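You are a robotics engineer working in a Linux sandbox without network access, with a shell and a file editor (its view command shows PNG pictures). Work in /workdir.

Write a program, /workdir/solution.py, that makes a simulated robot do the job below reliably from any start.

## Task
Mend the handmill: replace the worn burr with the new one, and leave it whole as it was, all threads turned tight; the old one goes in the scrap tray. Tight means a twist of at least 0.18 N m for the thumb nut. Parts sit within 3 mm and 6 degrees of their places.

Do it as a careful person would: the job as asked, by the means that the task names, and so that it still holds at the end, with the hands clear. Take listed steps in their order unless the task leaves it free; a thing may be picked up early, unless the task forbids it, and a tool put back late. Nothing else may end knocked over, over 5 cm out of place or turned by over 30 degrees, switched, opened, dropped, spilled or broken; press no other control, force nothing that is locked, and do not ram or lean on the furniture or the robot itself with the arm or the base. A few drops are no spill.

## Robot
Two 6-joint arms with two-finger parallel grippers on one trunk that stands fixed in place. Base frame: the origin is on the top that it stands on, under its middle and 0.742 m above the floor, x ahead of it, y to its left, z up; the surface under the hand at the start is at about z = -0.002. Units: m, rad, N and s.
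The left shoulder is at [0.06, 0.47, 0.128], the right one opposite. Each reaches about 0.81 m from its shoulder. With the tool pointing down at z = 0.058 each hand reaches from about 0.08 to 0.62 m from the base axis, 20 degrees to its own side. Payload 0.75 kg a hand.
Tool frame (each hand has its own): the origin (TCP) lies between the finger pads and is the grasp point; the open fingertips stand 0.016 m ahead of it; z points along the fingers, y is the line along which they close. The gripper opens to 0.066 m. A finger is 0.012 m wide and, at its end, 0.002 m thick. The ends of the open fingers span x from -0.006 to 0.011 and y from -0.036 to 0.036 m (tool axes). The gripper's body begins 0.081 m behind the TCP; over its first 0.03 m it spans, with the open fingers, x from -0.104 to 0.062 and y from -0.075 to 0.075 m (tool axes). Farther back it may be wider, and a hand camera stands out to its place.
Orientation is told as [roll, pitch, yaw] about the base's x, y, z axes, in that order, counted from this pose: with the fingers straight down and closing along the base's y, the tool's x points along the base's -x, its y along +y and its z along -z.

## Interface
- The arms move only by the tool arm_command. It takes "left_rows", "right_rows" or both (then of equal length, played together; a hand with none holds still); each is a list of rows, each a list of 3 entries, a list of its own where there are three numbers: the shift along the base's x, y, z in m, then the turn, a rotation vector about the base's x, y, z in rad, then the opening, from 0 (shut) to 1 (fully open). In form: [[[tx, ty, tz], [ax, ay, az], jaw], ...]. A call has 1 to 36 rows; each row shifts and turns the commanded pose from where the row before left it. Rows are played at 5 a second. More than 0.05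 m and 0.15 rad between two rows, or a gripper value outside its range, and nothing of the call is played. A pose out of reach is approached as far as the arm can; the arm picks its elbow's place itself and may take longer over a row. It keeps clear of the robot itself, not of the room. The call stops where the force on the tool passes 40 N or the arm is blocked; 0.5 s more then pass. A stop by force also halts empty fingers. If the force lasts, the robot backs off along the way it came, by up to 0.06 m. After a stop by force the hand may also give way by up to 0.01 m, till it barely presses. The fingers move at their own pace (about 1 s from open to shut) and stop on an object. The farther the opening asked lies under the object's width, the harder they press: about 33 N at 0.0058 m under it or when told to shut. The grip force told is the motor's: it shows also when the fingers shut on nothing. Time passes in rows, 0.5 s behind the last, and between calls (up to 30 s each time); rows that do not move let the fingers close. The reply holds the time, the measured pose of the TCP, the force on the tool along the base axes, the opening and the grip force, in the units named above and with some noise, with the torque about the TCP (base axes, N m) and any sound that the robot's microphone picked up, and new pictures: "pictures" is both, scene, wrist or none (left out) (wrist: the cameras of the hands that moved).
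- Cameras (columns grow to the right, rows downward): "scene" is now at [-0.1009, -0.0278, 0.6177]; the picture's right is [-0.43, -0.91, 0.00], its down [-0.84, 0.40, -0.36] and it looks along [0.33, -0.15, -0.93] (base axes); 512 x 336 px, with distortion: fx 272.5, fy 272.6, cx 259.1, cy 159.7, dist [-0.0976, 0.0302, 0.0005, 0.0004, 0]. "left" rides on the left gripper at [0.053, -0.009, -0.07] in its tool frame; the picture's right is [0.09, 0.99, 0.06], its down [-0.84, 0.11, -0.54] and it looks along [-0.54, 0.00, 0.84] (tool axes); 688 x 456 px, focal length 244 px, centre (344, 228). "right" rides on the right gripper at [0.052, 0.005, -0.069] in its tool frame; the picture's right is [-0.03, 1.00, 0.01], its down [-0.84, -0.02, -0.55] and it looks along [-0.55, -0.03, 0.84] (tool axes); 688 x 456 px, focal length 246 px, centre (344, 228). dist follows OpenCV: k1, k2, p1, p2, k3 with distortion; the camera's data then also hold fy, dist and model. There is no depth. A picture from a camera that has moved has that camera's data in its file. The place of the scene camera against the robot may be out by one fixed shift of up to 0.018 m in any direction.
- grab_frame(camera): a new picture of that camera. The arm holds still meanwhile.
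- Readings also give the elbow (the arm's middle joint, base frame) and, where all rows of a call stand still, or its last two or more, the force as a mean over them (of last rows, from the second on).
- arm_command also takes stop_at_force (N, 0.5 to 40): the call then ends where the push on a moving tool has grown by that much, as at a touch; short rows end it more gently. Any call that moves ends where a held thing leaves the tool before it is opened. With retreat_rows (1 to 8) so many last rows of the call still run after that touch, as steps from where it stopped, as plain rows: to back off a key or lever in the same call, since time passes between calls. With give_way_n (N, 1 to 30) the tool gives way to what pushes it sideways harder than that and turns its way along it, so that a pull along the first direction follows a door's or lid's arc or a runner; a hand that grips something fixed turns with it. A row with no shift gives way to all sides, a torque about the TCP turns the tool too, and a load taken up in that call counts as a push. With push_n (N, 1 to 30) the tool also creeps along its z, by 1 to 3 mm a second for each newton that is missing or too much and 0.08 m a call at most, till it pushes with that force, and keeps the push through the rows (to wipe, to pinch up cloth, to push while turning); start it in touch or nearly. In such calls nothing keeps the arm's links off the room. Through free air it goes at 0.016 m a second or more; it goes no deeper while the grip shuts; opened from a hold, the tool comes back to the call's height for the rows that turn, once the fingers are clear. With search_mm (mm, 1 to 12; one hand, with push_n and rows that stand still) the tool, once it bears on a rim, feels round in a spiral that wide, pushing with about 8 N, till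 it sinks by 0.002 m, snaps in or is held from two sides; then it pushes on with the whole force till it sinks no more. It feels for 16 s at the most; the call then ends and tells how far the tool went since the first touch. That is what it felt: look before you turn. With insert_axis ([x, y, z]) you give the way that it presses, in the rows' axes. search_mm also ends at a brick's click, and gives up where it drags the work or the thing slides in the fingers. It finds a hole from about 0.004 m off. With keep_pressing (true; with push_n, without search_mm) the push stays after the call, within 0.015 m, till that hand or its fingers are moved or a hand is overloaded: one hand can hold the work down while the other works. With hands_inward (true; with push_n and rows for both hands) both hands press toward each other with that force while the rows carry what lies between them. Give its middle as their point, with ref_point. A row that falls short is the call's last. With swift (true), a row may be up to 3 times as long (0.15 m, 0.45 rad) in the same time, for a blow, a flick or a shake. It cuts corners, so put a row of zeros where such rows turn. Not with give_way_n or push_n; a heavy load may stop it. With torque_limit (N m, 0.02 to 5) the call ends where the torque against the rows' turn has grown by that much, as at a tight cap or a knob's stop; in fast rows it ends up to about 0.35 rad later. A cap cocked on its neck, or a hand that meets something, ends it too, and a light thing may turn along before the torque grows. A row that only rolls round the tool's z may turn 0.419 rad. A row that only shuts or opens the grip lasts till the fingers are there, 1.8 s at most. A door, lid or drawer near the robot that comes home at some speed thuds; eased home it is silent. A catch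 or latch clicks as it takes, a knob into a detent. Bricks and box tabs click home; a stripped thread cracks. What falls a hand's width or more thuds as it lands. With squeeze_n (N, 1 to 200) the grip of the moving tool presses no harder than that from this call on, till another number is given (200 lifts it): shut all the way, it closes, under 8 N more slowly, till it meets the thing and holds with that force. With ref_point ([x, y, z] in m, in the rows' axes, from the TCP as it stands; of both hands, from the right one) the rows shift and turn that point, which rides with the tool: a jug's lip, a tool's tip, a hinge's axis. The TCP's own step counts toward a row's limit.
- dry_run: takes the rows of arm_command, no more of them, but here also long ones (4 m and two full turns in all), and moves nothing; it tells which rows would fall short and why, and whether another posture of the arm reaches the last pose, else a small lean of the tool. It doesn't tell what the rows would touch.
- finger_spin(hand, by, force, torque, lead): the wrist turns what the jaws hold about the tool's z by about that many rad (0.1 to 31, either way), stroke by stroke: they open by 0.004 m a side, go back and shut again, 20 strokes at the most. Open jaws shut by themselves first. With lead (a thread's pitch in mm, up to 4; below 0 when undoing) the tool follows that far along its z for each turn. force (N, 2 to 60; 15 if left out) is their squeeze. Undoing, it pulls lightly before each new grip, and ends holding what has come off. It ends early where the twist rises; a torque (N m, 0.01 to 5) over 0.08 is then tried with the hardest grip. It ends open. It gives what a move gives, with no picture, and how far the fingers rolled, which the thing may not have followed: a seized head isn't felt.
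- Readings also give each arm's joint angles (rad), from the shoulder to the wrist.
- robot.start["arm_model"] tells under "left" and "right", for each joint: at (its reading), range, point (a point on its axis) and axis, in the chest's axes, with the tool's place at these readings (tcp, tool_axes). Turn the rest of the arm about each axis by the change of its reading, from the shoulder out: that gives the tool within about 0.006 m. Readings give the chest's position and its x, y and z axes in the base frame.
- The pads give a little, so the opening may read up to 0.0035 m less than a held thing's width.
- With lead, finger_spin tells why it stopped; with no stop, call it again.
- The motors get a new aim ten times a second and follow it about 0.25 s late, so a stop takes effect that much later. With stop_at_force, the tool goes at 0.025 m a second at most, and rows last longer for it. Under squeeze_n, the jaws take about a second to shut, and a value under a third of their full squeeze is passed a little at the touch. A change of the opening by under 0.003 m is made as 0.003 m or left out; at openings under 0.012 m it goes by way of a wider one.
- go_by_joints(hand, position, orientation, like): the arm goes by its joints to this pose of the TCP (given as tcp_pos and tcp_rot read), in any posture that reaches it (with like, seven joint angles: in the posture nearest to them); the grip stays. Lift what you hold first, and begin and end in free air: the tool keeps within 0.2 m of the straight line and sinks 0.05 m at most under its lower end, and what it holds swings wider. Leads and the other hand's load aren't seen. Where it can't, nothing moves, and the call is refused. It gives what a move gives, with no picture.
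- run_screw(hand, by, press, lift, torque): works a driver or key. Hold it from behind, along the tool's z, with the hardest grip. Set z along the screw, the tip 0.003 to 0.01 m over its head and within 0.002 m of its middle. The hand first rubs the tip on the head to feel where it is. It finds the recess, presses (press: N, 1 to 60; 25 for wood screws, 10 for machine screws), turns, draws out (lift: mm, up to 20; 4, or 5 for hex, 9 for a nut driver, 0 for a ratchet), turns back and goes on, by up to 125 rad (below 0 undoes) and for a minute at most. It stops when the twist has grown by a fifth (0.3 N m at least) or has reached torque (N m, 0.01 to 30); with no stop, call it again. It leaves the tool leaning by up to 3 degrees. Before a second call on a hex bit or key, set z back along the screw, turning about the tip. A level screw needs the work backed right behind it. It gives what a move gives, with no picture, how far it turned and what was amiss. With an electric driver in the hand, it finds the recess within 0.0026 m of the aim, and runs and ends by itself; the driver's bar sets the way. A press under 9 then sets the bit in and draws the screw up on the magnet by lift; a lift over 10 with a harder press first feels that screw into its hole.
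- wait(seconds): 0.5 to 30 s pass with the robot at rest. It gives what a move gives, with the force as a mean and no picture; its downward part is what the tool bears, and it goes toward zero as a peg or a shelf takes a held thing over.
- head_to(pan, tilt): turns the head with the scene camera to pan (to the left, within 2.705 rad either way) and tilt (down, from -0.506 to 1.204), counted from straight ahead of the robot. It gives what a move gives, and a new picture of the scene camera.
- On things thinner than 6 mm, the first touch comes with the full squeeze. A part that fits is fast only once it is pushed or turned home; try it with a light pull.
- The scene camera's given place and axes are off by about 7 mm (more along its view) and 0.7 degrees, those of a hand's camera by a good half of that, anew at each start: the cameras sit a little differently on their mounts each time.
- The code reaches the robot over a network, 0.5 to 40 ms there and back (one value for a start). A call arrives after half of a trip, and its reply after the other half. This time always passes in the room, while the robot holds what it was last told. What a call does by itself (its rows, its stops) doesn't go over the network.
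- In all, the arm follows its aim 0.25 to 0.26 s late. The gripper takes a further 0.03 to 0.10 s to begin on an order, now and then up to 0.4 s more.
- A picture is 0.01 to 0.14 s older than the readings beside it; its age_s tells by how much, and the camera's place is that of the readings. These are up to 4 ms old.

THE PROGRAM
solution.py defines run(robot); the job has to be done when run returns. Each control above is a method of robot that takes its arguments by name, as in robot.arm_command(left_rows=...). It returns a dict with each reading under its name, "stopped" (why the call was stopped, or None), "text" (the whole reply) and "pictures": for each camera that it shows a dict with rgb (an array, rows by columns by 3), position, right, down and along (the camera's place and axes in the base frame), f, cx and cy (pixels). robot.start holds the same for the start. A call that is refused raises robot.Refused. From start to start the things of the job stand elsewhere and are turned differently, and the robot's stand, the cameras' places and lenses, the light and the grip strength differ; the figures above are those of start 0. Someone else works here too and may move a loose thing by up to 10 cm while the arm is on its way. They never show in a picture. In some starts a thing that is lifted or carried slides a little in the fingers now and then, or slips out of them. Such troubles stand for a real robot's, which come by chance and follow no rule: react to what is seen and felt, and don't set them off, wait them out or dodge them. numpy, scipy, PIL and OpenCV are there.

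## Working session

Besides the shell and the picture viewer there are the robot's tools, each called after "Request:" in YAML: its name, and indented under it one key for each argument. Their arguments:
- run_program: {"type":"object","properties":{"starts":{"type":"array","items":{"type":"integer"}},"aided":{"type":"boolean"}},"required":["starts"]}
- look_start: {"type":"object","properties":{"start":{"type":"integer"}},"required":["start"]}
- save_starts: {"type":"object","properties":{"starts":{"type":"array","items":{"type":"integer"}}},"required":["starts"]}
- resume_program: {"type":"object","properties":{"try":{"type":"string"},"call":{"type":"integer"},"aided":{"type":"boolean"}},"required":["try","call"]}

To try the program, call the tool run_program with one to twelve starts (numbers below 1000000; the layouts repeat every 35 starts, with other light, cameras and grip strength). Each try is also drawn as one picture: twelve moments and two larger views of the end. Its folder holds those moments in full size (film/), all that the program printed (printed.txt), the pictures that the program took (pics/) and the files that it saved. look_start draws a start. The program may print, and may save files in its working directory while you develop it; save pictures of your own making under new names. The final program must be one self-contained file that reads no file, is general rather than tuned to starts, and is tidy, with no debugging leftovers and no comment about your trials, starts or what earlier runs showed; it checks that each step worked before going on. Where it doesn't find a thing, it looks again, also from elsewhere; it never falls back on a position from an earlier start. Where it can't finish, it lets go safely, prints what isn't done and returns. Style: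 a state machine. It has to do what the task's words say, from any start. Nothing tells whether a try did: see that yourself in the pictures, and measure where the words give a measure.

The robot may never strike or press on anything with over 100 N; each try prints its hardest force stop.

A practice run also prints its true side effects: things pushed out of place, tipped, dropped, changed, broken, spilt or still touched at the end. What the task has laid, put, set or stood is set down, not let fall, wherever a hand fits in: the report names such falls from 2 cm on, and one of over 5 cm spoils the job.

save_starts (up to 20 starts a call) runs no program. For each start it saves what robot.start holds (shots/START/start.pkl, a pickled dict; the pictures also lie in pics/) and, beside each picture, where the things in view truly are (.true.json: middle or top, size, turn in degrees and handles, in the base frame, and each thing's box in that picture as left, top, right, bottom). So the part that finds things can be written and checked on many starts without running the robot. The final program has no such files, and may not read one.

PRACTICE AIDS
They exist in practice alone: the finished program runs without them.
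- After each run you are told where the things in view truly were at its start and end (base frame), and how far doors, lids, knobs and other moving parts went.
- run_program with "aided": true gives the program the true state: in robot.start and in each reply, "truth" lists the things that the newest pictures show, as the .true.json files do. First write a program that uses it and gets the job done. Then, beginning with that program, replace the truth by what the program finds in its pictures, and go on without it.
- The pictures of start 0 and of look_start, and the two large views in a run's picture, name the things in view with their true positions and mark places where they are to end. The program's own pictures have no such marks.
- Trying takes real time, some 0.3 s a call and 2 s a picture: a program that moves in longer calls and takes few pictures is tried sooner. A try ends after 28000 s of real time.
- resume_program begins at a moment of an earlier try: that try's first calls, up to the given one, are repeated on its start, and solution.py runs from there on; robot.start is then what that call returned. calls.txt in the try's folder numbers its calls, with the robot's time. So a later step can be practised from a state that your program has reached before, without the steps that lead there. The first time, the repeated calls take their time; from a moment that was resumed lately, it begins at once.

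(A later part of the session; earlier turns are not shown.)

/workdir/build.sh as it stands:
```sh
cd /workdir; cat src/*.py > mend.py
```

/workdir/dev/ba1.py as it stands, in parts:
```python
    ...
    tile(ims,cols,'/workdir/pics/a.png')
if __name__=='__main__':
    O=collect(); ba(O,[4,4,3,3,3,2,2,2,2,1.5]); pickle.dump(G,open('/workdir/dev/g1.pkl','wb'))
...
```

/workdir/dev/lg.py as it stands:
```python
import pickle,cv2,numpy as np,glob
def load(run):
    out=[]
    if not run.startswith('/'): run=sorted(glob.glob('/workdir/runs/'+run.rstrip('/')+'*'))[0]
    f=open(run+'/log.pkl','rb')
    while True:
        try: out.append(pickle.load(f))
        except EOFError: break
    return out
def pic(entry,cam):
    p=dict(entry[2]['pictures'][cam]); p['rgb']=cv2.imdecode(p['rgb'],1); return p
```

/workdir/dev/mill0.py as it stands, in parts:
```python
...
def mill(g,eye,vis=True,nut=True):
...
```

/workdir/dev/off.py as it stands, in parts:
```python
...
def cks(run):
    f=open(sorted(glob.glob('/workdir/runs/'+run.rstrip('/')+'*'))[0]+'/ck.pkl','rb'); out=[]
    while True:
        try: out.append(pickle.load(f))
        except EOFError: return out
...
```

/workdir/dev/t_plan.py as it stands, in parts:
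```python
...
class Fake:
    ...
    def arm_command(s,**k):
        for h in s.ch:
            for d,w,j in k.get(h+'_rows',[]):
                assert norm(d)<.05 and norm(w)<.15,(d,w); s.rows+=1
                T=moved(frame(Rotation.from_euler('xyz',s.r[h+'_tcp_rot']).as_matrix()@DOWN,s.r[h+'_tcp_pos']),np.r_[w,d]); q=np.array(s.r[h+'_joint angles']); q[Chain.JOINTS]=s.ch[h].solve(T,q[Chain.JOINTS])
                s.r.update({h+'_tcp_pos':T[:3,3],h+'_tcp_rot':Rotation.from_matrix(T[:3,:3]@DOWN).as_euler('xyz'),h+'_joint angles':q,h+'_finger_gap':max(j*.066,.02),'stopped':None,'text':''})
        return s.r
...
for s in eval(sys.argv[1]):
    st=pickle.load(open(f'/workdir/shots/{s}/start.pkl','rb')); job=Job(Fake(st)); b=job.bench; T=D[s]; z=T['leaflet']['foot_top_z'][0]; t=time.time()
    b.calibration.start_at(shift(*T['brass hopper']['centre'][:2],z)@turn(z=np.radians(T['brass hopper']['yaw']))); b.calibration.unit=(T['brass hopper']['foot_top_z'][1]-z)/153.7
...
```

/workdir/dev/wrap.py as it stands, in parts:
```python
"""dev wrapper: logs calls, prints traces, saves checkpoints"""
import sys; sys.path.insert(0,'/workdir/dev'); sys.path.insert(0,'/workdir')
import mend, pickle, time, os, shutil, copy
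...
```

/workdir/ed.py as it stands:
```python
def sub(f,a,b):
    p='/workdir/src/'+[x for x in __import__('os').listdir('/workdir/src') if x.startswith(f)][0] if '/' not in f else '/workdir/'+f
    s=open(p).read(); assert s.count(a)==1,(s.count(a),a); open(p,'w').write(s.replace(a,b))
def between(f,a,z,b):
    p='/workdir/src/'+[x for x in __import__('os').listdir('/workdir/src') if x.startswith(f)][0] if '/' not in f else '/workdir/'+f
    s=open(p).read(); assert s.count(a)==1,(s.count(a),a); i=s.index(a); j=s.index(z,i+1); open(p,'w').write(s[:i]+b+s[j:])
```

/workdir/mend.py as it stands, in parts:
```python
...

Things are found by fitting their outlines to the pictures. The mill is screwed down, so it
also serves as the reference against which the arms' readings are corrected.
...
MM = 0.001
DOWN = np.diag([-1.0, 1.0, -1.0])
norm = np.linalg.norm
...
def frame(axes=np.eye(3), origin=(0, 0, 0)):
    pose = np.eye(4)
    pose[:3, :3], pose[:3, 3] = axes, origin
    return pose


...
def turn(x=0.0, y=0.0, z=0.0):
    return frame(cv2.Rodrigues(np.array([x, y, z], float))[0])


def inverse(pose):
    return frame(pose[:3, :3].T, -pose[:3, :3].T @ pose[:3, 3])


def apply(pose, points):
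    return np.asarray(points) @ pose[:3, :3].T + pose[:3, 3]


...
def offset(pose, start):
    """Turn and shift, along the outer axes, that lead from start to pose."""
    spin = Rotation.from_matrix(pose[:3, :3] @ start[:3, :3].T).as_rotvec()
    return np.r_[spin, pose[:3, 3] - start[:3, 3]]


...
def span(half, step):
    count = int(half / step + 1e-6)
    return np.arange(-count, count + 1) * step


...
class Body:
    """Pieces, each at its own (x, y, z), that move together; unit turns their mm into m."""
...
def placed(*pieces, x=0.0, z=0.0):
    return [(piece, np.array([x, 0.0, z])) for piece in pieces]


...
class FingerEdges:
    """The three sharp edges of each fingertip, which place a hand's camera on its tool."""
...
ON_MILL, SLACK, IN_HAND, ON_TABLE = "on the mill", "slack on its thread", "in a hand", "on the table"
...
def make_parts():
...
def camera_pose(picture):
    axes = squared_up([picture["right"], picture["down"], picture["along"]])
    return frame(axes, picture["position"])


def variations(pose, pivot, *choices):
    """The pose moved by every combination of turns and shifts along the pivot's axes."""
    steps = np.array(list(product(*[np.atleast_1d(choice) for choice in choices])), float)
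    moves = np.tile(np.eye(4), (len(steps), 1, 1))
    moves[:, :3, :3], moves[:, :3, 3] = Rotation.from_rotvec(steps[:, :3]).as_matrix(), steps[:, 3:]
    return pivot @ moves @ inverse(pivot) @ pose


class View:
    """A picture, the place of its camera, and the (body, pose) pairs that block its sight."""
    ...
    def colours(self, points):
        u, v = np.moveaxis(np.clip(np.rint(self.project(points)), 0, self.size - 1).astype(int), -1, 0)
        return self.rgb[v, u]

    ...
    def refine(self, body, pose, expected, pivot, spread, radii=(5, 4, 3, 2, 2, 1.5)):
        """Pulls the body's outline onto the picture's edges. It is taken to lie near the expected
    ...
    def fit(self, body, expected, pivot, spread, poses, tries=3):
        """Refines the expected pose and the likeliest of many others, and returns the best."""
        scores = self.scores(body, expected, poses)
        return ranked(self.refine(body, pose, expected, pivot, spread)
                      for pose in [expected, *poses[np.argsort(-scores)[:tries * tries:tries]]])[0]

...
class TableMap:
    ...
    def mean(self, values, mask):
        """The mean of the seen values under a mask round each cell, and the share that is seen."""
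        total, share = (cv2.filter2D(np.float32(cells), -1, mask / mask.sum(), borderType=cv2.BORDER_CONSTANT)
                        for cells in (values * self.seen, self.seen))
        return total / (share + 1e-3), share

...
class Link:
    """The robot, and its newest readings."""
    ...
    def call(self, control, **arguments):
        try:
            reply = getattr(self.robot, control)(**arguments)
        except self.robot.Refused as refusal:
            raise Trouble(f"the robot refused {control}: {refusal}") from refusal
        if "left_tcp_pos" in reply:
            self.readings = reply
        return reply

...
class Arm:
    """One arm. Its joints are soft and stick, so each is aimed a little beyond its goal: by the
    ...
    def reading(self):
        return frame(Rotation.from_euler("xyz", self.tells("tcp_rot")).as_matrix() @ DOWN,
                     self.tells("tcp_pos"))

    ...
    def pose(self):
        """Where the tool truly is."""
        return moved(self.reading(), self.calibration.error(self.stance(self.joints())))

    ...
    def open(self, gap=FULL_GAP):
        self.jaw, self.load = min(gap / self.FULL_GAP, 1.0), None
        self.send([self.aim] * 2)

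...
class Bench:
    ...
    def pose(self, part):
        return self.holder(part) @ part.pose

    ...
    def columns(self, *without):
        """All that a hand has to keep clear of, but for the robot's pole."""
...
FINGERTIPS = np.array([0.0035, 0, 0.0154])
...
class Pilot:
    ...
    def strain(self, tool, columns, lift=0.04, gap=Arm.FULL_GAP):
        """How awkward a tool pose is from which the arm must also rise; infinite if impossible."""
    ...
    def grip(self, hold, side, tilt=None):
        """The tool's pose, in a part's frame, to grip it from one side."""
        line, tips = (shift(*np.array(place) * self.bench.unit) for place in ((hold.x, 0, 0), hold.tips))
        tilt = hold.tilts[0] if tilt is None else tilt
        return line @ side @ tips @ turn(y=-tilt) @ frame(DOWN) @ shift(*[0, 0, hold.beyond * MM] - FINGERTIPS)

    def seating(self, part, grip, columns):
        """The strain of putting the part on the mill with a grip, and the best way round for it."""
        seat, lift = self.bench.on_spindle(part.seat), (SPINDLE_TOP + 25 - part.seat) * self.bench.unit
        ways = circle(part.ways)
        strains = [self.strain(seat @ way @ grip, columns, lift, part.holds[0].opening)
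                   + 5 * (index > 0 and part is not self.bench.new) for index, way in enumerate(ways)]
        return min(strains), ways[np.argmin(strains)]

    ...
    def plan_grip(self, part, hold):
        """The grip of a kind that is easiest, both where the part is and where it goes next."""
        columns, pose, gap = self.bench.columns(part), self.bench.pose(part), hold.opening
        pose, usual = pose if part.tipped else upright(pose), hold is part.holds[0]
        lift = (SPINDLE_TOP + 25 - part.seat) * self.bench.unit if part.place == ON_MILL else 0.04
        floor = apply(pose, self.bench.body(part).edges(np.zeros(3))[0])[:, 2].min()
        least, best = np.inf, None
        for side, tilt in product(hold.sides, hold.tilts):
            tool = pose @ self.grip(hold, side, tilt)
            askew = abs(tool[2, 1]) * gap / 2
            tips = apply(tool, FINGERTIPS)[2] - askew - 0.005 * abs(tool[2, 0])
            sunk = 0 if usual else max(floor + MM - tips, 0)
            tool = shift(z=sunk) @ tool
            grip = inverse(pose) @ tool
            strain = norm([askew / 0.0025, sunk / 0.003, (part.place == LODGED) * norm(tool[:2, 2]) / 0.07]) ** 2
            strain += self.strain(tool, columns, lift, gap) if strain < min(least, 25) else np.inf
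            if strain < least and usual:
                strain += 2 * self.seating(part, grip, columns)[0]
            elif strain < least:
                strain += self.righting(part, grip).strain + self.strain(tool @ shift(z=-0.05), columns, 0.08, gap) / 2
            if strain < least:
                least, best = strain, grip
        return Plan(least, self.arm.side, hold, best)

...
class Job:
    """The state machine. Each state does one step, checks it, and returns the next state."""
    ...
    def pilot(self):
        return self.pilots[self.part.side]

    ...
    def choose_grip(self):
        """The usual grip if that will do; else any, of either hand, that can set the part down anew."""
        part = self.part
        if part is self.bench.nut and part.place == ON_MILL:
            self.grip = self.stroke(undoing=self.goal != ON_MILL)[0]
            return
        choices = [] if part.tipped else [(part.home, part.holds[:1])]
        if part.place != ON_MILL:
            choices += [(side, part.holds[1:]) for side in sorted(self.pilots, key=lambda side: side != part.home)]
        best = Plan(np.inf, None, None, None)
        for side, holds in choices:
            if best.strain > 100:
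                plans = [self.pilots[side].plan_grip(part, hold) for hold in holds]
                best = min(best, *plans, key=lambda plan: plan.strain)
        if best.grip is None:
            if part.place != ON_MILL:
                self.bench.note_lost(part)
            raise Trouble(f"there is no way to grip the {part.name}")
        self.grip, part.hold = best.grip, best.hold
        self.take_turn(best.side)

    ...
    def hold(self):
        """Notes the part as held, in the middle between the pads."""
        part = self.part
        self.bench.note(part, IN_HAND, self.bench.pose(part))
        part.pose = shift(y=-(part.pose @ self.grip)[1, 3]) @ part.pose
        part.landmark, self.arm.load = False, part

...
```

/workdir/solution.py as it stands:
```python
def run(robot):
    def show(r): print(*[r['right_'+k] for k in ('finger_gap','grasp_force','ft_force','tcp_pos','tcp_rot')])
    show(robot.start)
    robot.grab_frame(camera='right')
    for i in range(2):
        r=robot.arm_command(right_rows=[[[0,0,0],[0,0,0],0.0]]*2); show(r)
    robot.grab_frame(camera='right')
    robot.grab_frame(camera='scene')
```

Request:
save_starts:
  starts: [920,921,922,923,924,925,926,927,928,929,930,931,932,933,934,935,936,937,938,939]

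```text
shots/920: start.pkl, pics/000_scene.true.json, pics/000_right.true.json, pics/000_left.true.json
shots/921: start.pkl, pics/000_scene.true.json, pics/000_right.true.json, pics/000_left.true.json
shots/922: start.pkl, pics/000_scene.true.json, pics/000_right.true.json, pics/000_left.true.json
shots/923: start.pkl, pics/000_scene.true.json, pics/000_right.true.json, pics/000_left.true.json
shots/924: start.pkl, pics/000_scene.true.json, pics/000_right.true.json, pics/000_left.true.json
shots/925: start.pkl, pics/000_scene.true.json, pics/000_right.true.json, pics/000_left.true.json
shots/926: start.pkl, pics/000_scene.true.json, pics/000_right.true.json, pics/000_left.true.json
shots/927: start.pkl, pics/000_scene.true.json, pics/000_right.true.json, pics/000_left.true.json
shots/928: start.pkl, pics/000_scene.true.json, pics/000_right.true.json, pics/000_left.true.json
shots/929: start.pkl, pics/000_scene.true.json, pics/000_right.true.json, pics/000_left.true.json
shots/930: start.pkl, pics/000_scene.true.json, pics/000_right.true.json, pics/000_left.true.json
shots/931: start.pkl, pics/000_scene.true.json, pics/000_right.true.json, pics/000_left.true.json
shots/932: start.pkl, pics/000_scene.true.json, pics/000_right.true.json, pics/000_left.true.json
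shots/933: start.pkl, pics/000_scene.true.json, pics/000_right.true.json, pics/000_left.true.json
shots/934: start.pkl, pics/000_scene.true.json, pics/000_right.true.json, pics/000_left.true.json
shots/935: start.pkl, pics/000_scene.true.json, pics/000_right.true.json, pics/000_left.true.json
shots/936: start.pkl, pics/000_scene.true.json, pics/000_right.true.json, pics/000_left.true.json
shots/937: start.pkl, pics/000_scene.true.json, pics/000_right.true.json, pics/000_left.true.json
shots/938: start.pkl, pics/000_scene.true.json, pics/000_right.true.json, pics/000_left.true.json
shots/939: start.pkl, pics/000_scene.true.json, pics/000_right.true.json, pics/000_left.true.json
```

Request:
save_starts:
  starts: [940,941,942,943,944,945,946,947,948,949,950,951,952,953,954,955,956,957,798,803]

```text
shots/940: start.pkl, pics/000_scene.true.json, pics/000_right.true.json, pics/000_left.true.json
shots/941: start.pkl, pics/000_scene.true.json, pics/000_right.true.json, pics/000_left.true.json
shots/942: start.pkl, pics/000_scene.true.json, pics/000_right.true.json, pics/000_left.true.json
shots/943: start.pkl, pics/000_scene.true.json, pics/000_right.true.json, pics/000_left.true.json
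shots/944: start.pkl, pics/000_scene.true.json, pics/000_right.true.json, pics/000_left.true.json
shots/945: start.pkl, pics/000_scene.true.json, pics/000_right.true.json, pics/000_left.true.json
shots/946: start.pkl, pics/000_scene.true.json, pics/000_right.true.json, pics/000_left.true.json
shots/947: start.pkl, pics/000_scene.true.json, pics/000_right.true.json, pics/000_left.true.json
shots/948: start.pkl, pics/000_scene.true.json, pics/000_right.true.json, pics/000_left.true.json
shots/949: start.pkl, pics/000_scene.true.json, pics/000_right.true.json, pics/000_left.true.json
shots/950: start.pkl, pics/000_scene.true.json, pics/000_right.true.json, pics/000_left.true.json
shots/951: start.pkl, pics/000_scene.true.json, pics/000_right.true.json, pics/000_left.true.json
shots/952: start.pkl, pics/000_scene.true.json, pics/000_right.true.json, pics/000_left.true.json
shots/953: start.pkl, pics/000_scene.true.json, pics/000_right.true.json, pics/000_left.true.json
shots/954: start.pkl, pics/000_scene.true.json, pics/000_right.true.json, pics/000_left.true.json
shots/955: start.pkl, pics/000_scene.true.json, pics/000_right.true.json, pics/000_left.true.json
shots/956: start.pkl, pics/000_scene.true.json, pics/000_right.true.json, pics/000_left.true.json
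shots/957: start.pkl, pics/000_scene.true.json, pics/000_right.true.json, pics/000_left.true.json
shots/798: start.pkl, pics/000_scene.true.json, pics/000_right.true.json, pics/000_left.true.json
shots/803: start.pkl, pics/000_scene.true.json, pics/000_right.true.json, pics/000_left.true.json
```

```bash
cd /workdir; cat > /tmp/q5.py <<'E'
import sys; sys.path.insert(0,'/workdir')
from mend import *
import pickle,glob,json,os
from multiprocessing import Pool
np.set_printoptions(precision=1,suppress=True,linewidth=190)
body=Body(placed(FingerEdges(0.066)))
def one(a):
    s,side=a
    st=pickle.load(open(f'shots/{s}/start.pkl','rb'))
    rd=frame(Rotation.from_euler("xyz", st[side+"_tcp_rot"]).as_matrix() @ DOWN, st[side+"_tcp_pos"])
    P=st['pictures'][side]; mount=inverse(rd)@camera_pose(P)
    view=View(P,mount); aside = span(0.009, MM)
    poses = variations(frame(), view.pose, 0, 0, 0, aside, aside, span(0.01, 2 * MM))
    sp=[0.009] * 3 + [0.005] * 3
    f0 = view.fit(body, frame(), view.pose,sp, poses)
    pts=MM*np.array([(x,y,z) for x in (0,5) for y in (-39,39) for z in range(-30,-4,3)])
    shade=np.median(view.colours(pts))
    v2=View({**P,'rgb':np.maximum(P['rgb'],1.3*shade+5)},mount)
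    f1=v2.fit(body, frame(), view.pose,sp, poses)
    f2=view.refine(body,f1.pose,frame(),view.pose,sp,(2,1.5,1.5))
    return s,side,shade,[(f.quality,offset(inverse(f.pose)@mount,mount)[:3]*1e3,(apply(f.pose,FINGERTIPS)-FINGERTIPS)*1e3) for f in (f0,f1,f2)]
if __name__=='__main__':
    R=Pool(2).map(one,[(s,side) for s in sorted(map(int,os.listdir('shots'))) for side in ('left','right')])
    pickle.dump(R,open('/tmp/q5.pkl','wb'))
    for k in range(3):
        print(k,'q',np.percentile([r[3][k][0]*100 for r in R],[0,2,10,50]),'rot sd',np.std([r[3][k][1] for r in R],axis=0),'max',np.abs([r[3][k][1] for r in R]).max(0),'tips mean',np.mean([r[3][k][2] for r in R],axis=0),'sd',np.std([r[3][k][2] for r in R],axis=0),'max',np.abs([r[3][k][2] for r in R]).max(0))
    print('shade',np.percentile([r[2] for r in R],[0,10,50,90,100]))
    for s,side,shade,F in R:
        if norm(F[0][2]-F[2][2])>0.8 or F[2][0]<0.75 or abs(F[2][1]).max()>20: print(s,side,shade,*[(round(float(f[0]),2),f[1],f[2]) for f in (F[0],F[2])],round(F[1][0],2))
E
OMP_NUM_THREADS=1 python3 /tmp/q5.py | sed 's/array//g'
```

```text
0 q [66.6 85.2 87.4 90.5] rot sd [5.  4.  5.5] max [14.6 12.2 27.5] tips mean [ 0.2 -0.3  1. ] sd [3.6 2.5 4.2] max [ 8.8  7.5 14.3]
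1 q [67.  80.1 83.1 89.4] rot sd [5.  4.1 5.1] max [14.6 12.1 16. ] tips mean [ 0.2 -0.3  1.1] sd [3.6 2.6 4.4] max [ 8.8  7.5 17.9]
2 q [67.  85.4 87.2 90.5] rot sd [5.  4.  5.1] max [14.7 12.2 15.9] tips mean [ 0.2 -0.3  1. ] sd [3.6 2.6 4.4] max [ 8.8  7.5 17.6]
shade [31. 36. 42. 50. 64.]
793 right 48.0 (0.83, ([ -0.9,   0. , -27.5]), ([-4.4,  0.1,  9.3])) (0.9, ([3.6, 1. , 2.1]), ([-7.4, -3.1, 17.6])) 0.89
940 right 49.0 (0.67, ([ -1.6,  -4.6, -12.6]), ([ 7.7,  7.5, -7.1])) (0.67, ([ -1.8,  -4.7, -12.7]), ([ 7.7,  7.5, -7.1])) 0.67
```

```bash
cd /workdir && sed -i 's/aside = span(0.009, MM)/aside = span(0.013, MM)/; s/span(0.01, 2 \* MM)/span(0.026, 2 * MM)/; s/sp=\[0.009\] \* 3 + \[0.005\] \* 3/sp=[0.007] * 3 + [0.008] * 3/' /tmp/q5.py && sed -i 's/if norm(F\[0\]/if s in (793,940) and side=="right" or norm(F[0]/' /tmp/q5.py && OMP_NUM_THREADS=1 python3 /tmp/q5.py | sed 's/array//g'
```

```text
0 q [81.9 85.3 87.4 90.6] rot sd [4.6 3.8 4.8] max [13.7 11.4 15.4] tips mean [ 0.2 -0.3  1. ] sd [3.6 2.5 4.4] max [ 9.   6.9 17.6]
1 q [78.2 80.7 83.1 89.4] rot sd [4.6 3.8 4.7] max [13.6 11.3 15.5] tips mean [ 0.2 -0.3  1.1] sd [3.6 2.5 4.4] max [ 8.9  6.9 17.9]
2 q [81.9 85.4 87.3 90.6] rot sd [4.6 3.8 4.8] max [13.7 11.3 15.4] tips mean [ 0.2 -0.3  1. ] sd [3.6 2.5 4.4] max [ 9.   6.9 17.6]
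shade [31. 36. 42. 50. 64.]
793 right 48.0 (0.9, ([3.1, 1. , 1.7]), ([-7.4, -3.1, 17.6])) (0.9, ([3.1, 1. , 1.7]), ([-7.4, -3.1, 17.6])) 0.89
940 right 49.0 (0.92, ([ 1.9, -6.3,  2.1]), ([  9. ,   5.6, -11. ])) (0.92, ([ 1.9, -6.3,  2.1]), ([  9. ,   5.6, -11. ])) 0.9
```

```bash
cd /workdir && python3 - <<'E'
import sys
sys.path.insert(0,'/workdir')
from ed import *
sub('d','''        aside = span(0.009, MM)
        poses = variations(frame(), view.pose, 0, 0, 0, aside, aside, span(0.01, 2 * MM))
        fit = view.fit(Body(placed(FingerEdges(self.FULL_GAP))), frame(), view.pose,
                       [0.009] * 3 + [0.005] * 3, poses)
        if fit.quality > 0.6:''','''        aside = span(0.016, MM)
        poses = variations(frame(), view.pose, 0, 0, 0, aside, aside, span(0.03, 2 * MM))
        fit = view.fit(Body(placed(FingerEdges(self.FULL_GAP))), frame(), view.pose,
                       [0.007] * 3 + [0.008] * 3, poses, tries=5)
        if fit.quality > 0.7:''')
E
sh build.sh
cat > /tmp/q6.py <<'E'
import sys; sys.path.insert(0,'/workdir')
from mend import *
import pickle
R=pickle.load(open('/tmp/q5.pkl','rb')); worst=0
class Rb: pass
for s,side,_,F in R:
    r=Rb(); r.start=pickle.load(open(f'shots/{s}/start.pkl','rb')); a=Arm(Link(r),side,None)
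    mount=inverse(a.reading())@camera_pose(r.start['pictures'][side])
    worst=max(worst,norm((apply(mount@inverse(a.camera),FINGERTIPS)-FINGERTIPS)*1e3-F[2][2]))
print('worst',worst)
E
OMP_NUM_THREADS=1 python3 /tmp/q6.py &
cat > /tmp/q7.py <<'E'
import sys; sys.path.insert(0,'/workdir/dev')
from off import *
import copy
seen={}
for r in sorted(glob.glob('/workdir/runs/0[3-6]*_start*'),reverse=True):
    lay=int(r.split('start')[1])%35
    if lay in seen or not glob.glob(r+'/ck.pkl'): continue
    try: c=[c for c in cks.__wrapped__(r.split('/')[-1]+'/') if c[1]=='approach' and c[2].part.name=='crank' and c[2].part.place==ON_MILL and c[2].goal==ON_TABLE]
    except Exception as e: continue
    if c: seen[lay]=c[0][2]
for job in seen.values():
    for p,q in zip(job.bench.parts,make_parts()):
        for k,v in vars(q).items():
            if k not in('landmark','place','pose','side'): setattr(p,k,v)
    for pl in job.pilots.values(): pl.shunned=[]
pickle.dump(seen,open('/tmp/jobs.pkl','wb'))
for lay,job in sorted(seen.items()):
    b=job.bench; p=b.crank; pl=job.pilots['left']; cols=b.columns(p); h=p.holds[0]; row=''
    grips=[pl.grip(h,s) for s in h.sides]; seat=[pl.seating(p,g,cols)[0]<np.inf for g in grips]
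    for yaw in range(-180,180,6):
        p.pose=turn(z=np.radians(yaw)); ok=[pl.strain(b.pose(p)@g,cols,0.046,h.opening)<np.inf for g in grips]
        row+='.' if any(a and c for a,c in zip(ok,seat)) else 'o' if any(ok) else 'X'
    if set(row)!={'.'}: print(f'{lay:2}',row,np.array(seat,int),b.calibration.mill[:2,3]*1e3)
print(len(seen),'layouts; missing',[i for i in range(35) if i not in seen])
E
OMP_NUM_THREADS=1 python3 /tmp/q7.py; wait
```

```text
 1 ooo.........XXXXX..........................................o [1 0] [145.8  -1.1]
 2 oooo...............XXXXX.................................... [1 0] [121.9  79.5]
 3 oooo........................................................ [1 0] [173.9  50.7]
 8 oooo........................................................ [1 0] [159.6   6.8]
13 ooo........................................................o [1 0] [147.6  62.5]
15 oooo........................................................ [1 0] [163.5  73.1]
17 oooo........................................................ [1 0] [150.8  74.9]
19 .ooo...............XXXXX.................................... [1 0] [124.1  78.3]
20 ooo........................................................o [1 0] [136.5  76.3]
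21 oooo........................................................ [1 0] [164.4  49.1]
27 .ooo........................................................ [1 0] [189.9  58.4]
28 .ooo.............XXXXXXXX................................... [1 0] [121.4  65.7]
29 oooo........................................................ [1 0] [178.9  50.2]
33 oooo........................................................ [1 0] [155.5  58.6]
31 layouts; missing [0, 4, 6, 7]
worst 0.015498786720152218
```

```bash
cd /workdir && python3 - <<'E'
import sys
sys.path.insert(0,'/workdir')
from ed import *
sub('f','''        choices = [] if part.tipped else [(part.home, part.holds[:1])]
        if part.place != ON_MILL:
            choices += [(side, part.holds[1:]) for side in sorted(self.pilots, key=lambda side: side != part.home)]
''','''        others = [replace(part.holds[0], tilts=span(0.75, 0.15))] if part.place == ON_MILL else part.holds[1:]
        choices = ([(part.home, part.holds[:1])] * (not part.tipped)
                   + [(side, others) for side in sorted(self.pilots, key=lambda side: side != part.home)])
''')
sub('e','sunk = 0 if usual else max(floor + MM - tips, 0)','sunk = 0 if usual or part.place == ON_MILL else max(floor + MM - tips, 0)')
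E
sh build.sh; awk 'length>120' mend.py
cat > /tmp/q8.py <<'E'
import sys; sys.path.insert(0,'/workdir/dev')
from off import *
seen=pickle.load(open('/tmp/jobs.pkl','rb'))
Job.take_turn=lambda s,side=None: setattr(s.part,'side',side)
for lay in 1,2,19,28,3,13,20:
    job=seen[lay]; b=job.bench; p=b.crank; row=[]
    for yaw in [*range(-186,-150,6),*range(-126,-12,6)]:
        p.pose=turn(z=np.radians(yaw))
        try:
            job.choose_grip()
            if p.astray:
                t=b.pose(p)@job.grip; st=job.pilot.strain(t,b.columns(p),0.046,p.hold.opening)
                row.append(f'{yaw}:{p.side[0]}{job.grip[1,1]:+.0f}/{np.arcsin(-t[2,0]):.2f}/{st:.0f}')
        except Trouble: row.append(f'{yaw}:X')
    print(lay,*row)
E
OMP_NUM_THREADS=1 python3 /tmp/q8.py
```

```text
1 -186:l-1/0.15/7 -180:l-1/0.30/7 -174:l-1/0.45/7 -168:l-1/0.60/8 -108:r-1/-0.45/11 -102:r-1/-0.60/13 -96:X -90:l-1/-0.60/12 -84:l-1/-0.45/11
2 -180:l-1/0.15/7 -174:l-1/0.15/7 -168:l-1/0.15/7 -162:l-1/0.15/7 -66:l-1/-0.30/9 -60:l-1/-0.30/9 -54:l-1/-0.30/10 -48:l-1/-0.30/10 -42:l-1/-0.30/10
19 -174:l-1/0.15/7 -168:l-1/0.15/7 -162:l-1/0.15/7 -66:l-1/-0.30/9 -60:l-1/-0.30/9 -54:l-1/-0.30/9 -48:l-1/-0.30/10 -42:l-1/-0.30/10
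28 -174:l-1/0.15/6 -168:l-1/0.15/6 -162:l-1/0.15/6 -78:l-1/-0.30/10 -72:l-1/-0.30/10 -66:l-1/-0.30/11 -60:l-1/-0.30/11 -54:l-1/-0.30/11 -48:l-1/-0.30/11 -42:l-1/-0.30/10 -36:l-1/-0.30/10
3 -180:l-1/0.15/7 -174:l-1/0.15/7 -168:l-1/0.15/7 -162:l-1/0.15/7
13 -186:l-1/0.15/7 -180:l-1/0.15/7 -174:l-1/0.15/7 -168:l-1/0.15/7
20 -186:l-1/0.15/6 -180:l-1/0.15/6 -174:l-1/0.15/6 -168:l-1/0.15/6
```

```bash
cd /workdir && ls && cat build.sh && wc -l src/*.py mend.py solution.py && cat dev/sol_dev.py
```

```text
__pycache__
build.sh
crop.py
dev
ed.py
mend.py
o.py
pics
pr.py
r.sh
runs
shots
solution.py
src
start0
t.sh
tr.py
truth_all.txt
v.py
cd /workdir; cat src/*.py > mend.py
   265 src/a_geom.py
   118 src/b_parts.py
   256 src/c_view.py
   302 src/d_arm.py
   589 src/e_bench.py
   529 src/f_job.py
  2059 mend.py
     8 solution.py
  4126 total
import sys; sys.path.insert(0,'/workdir/dev')
import wrap
def run(robot): wrap.go(robot)
```

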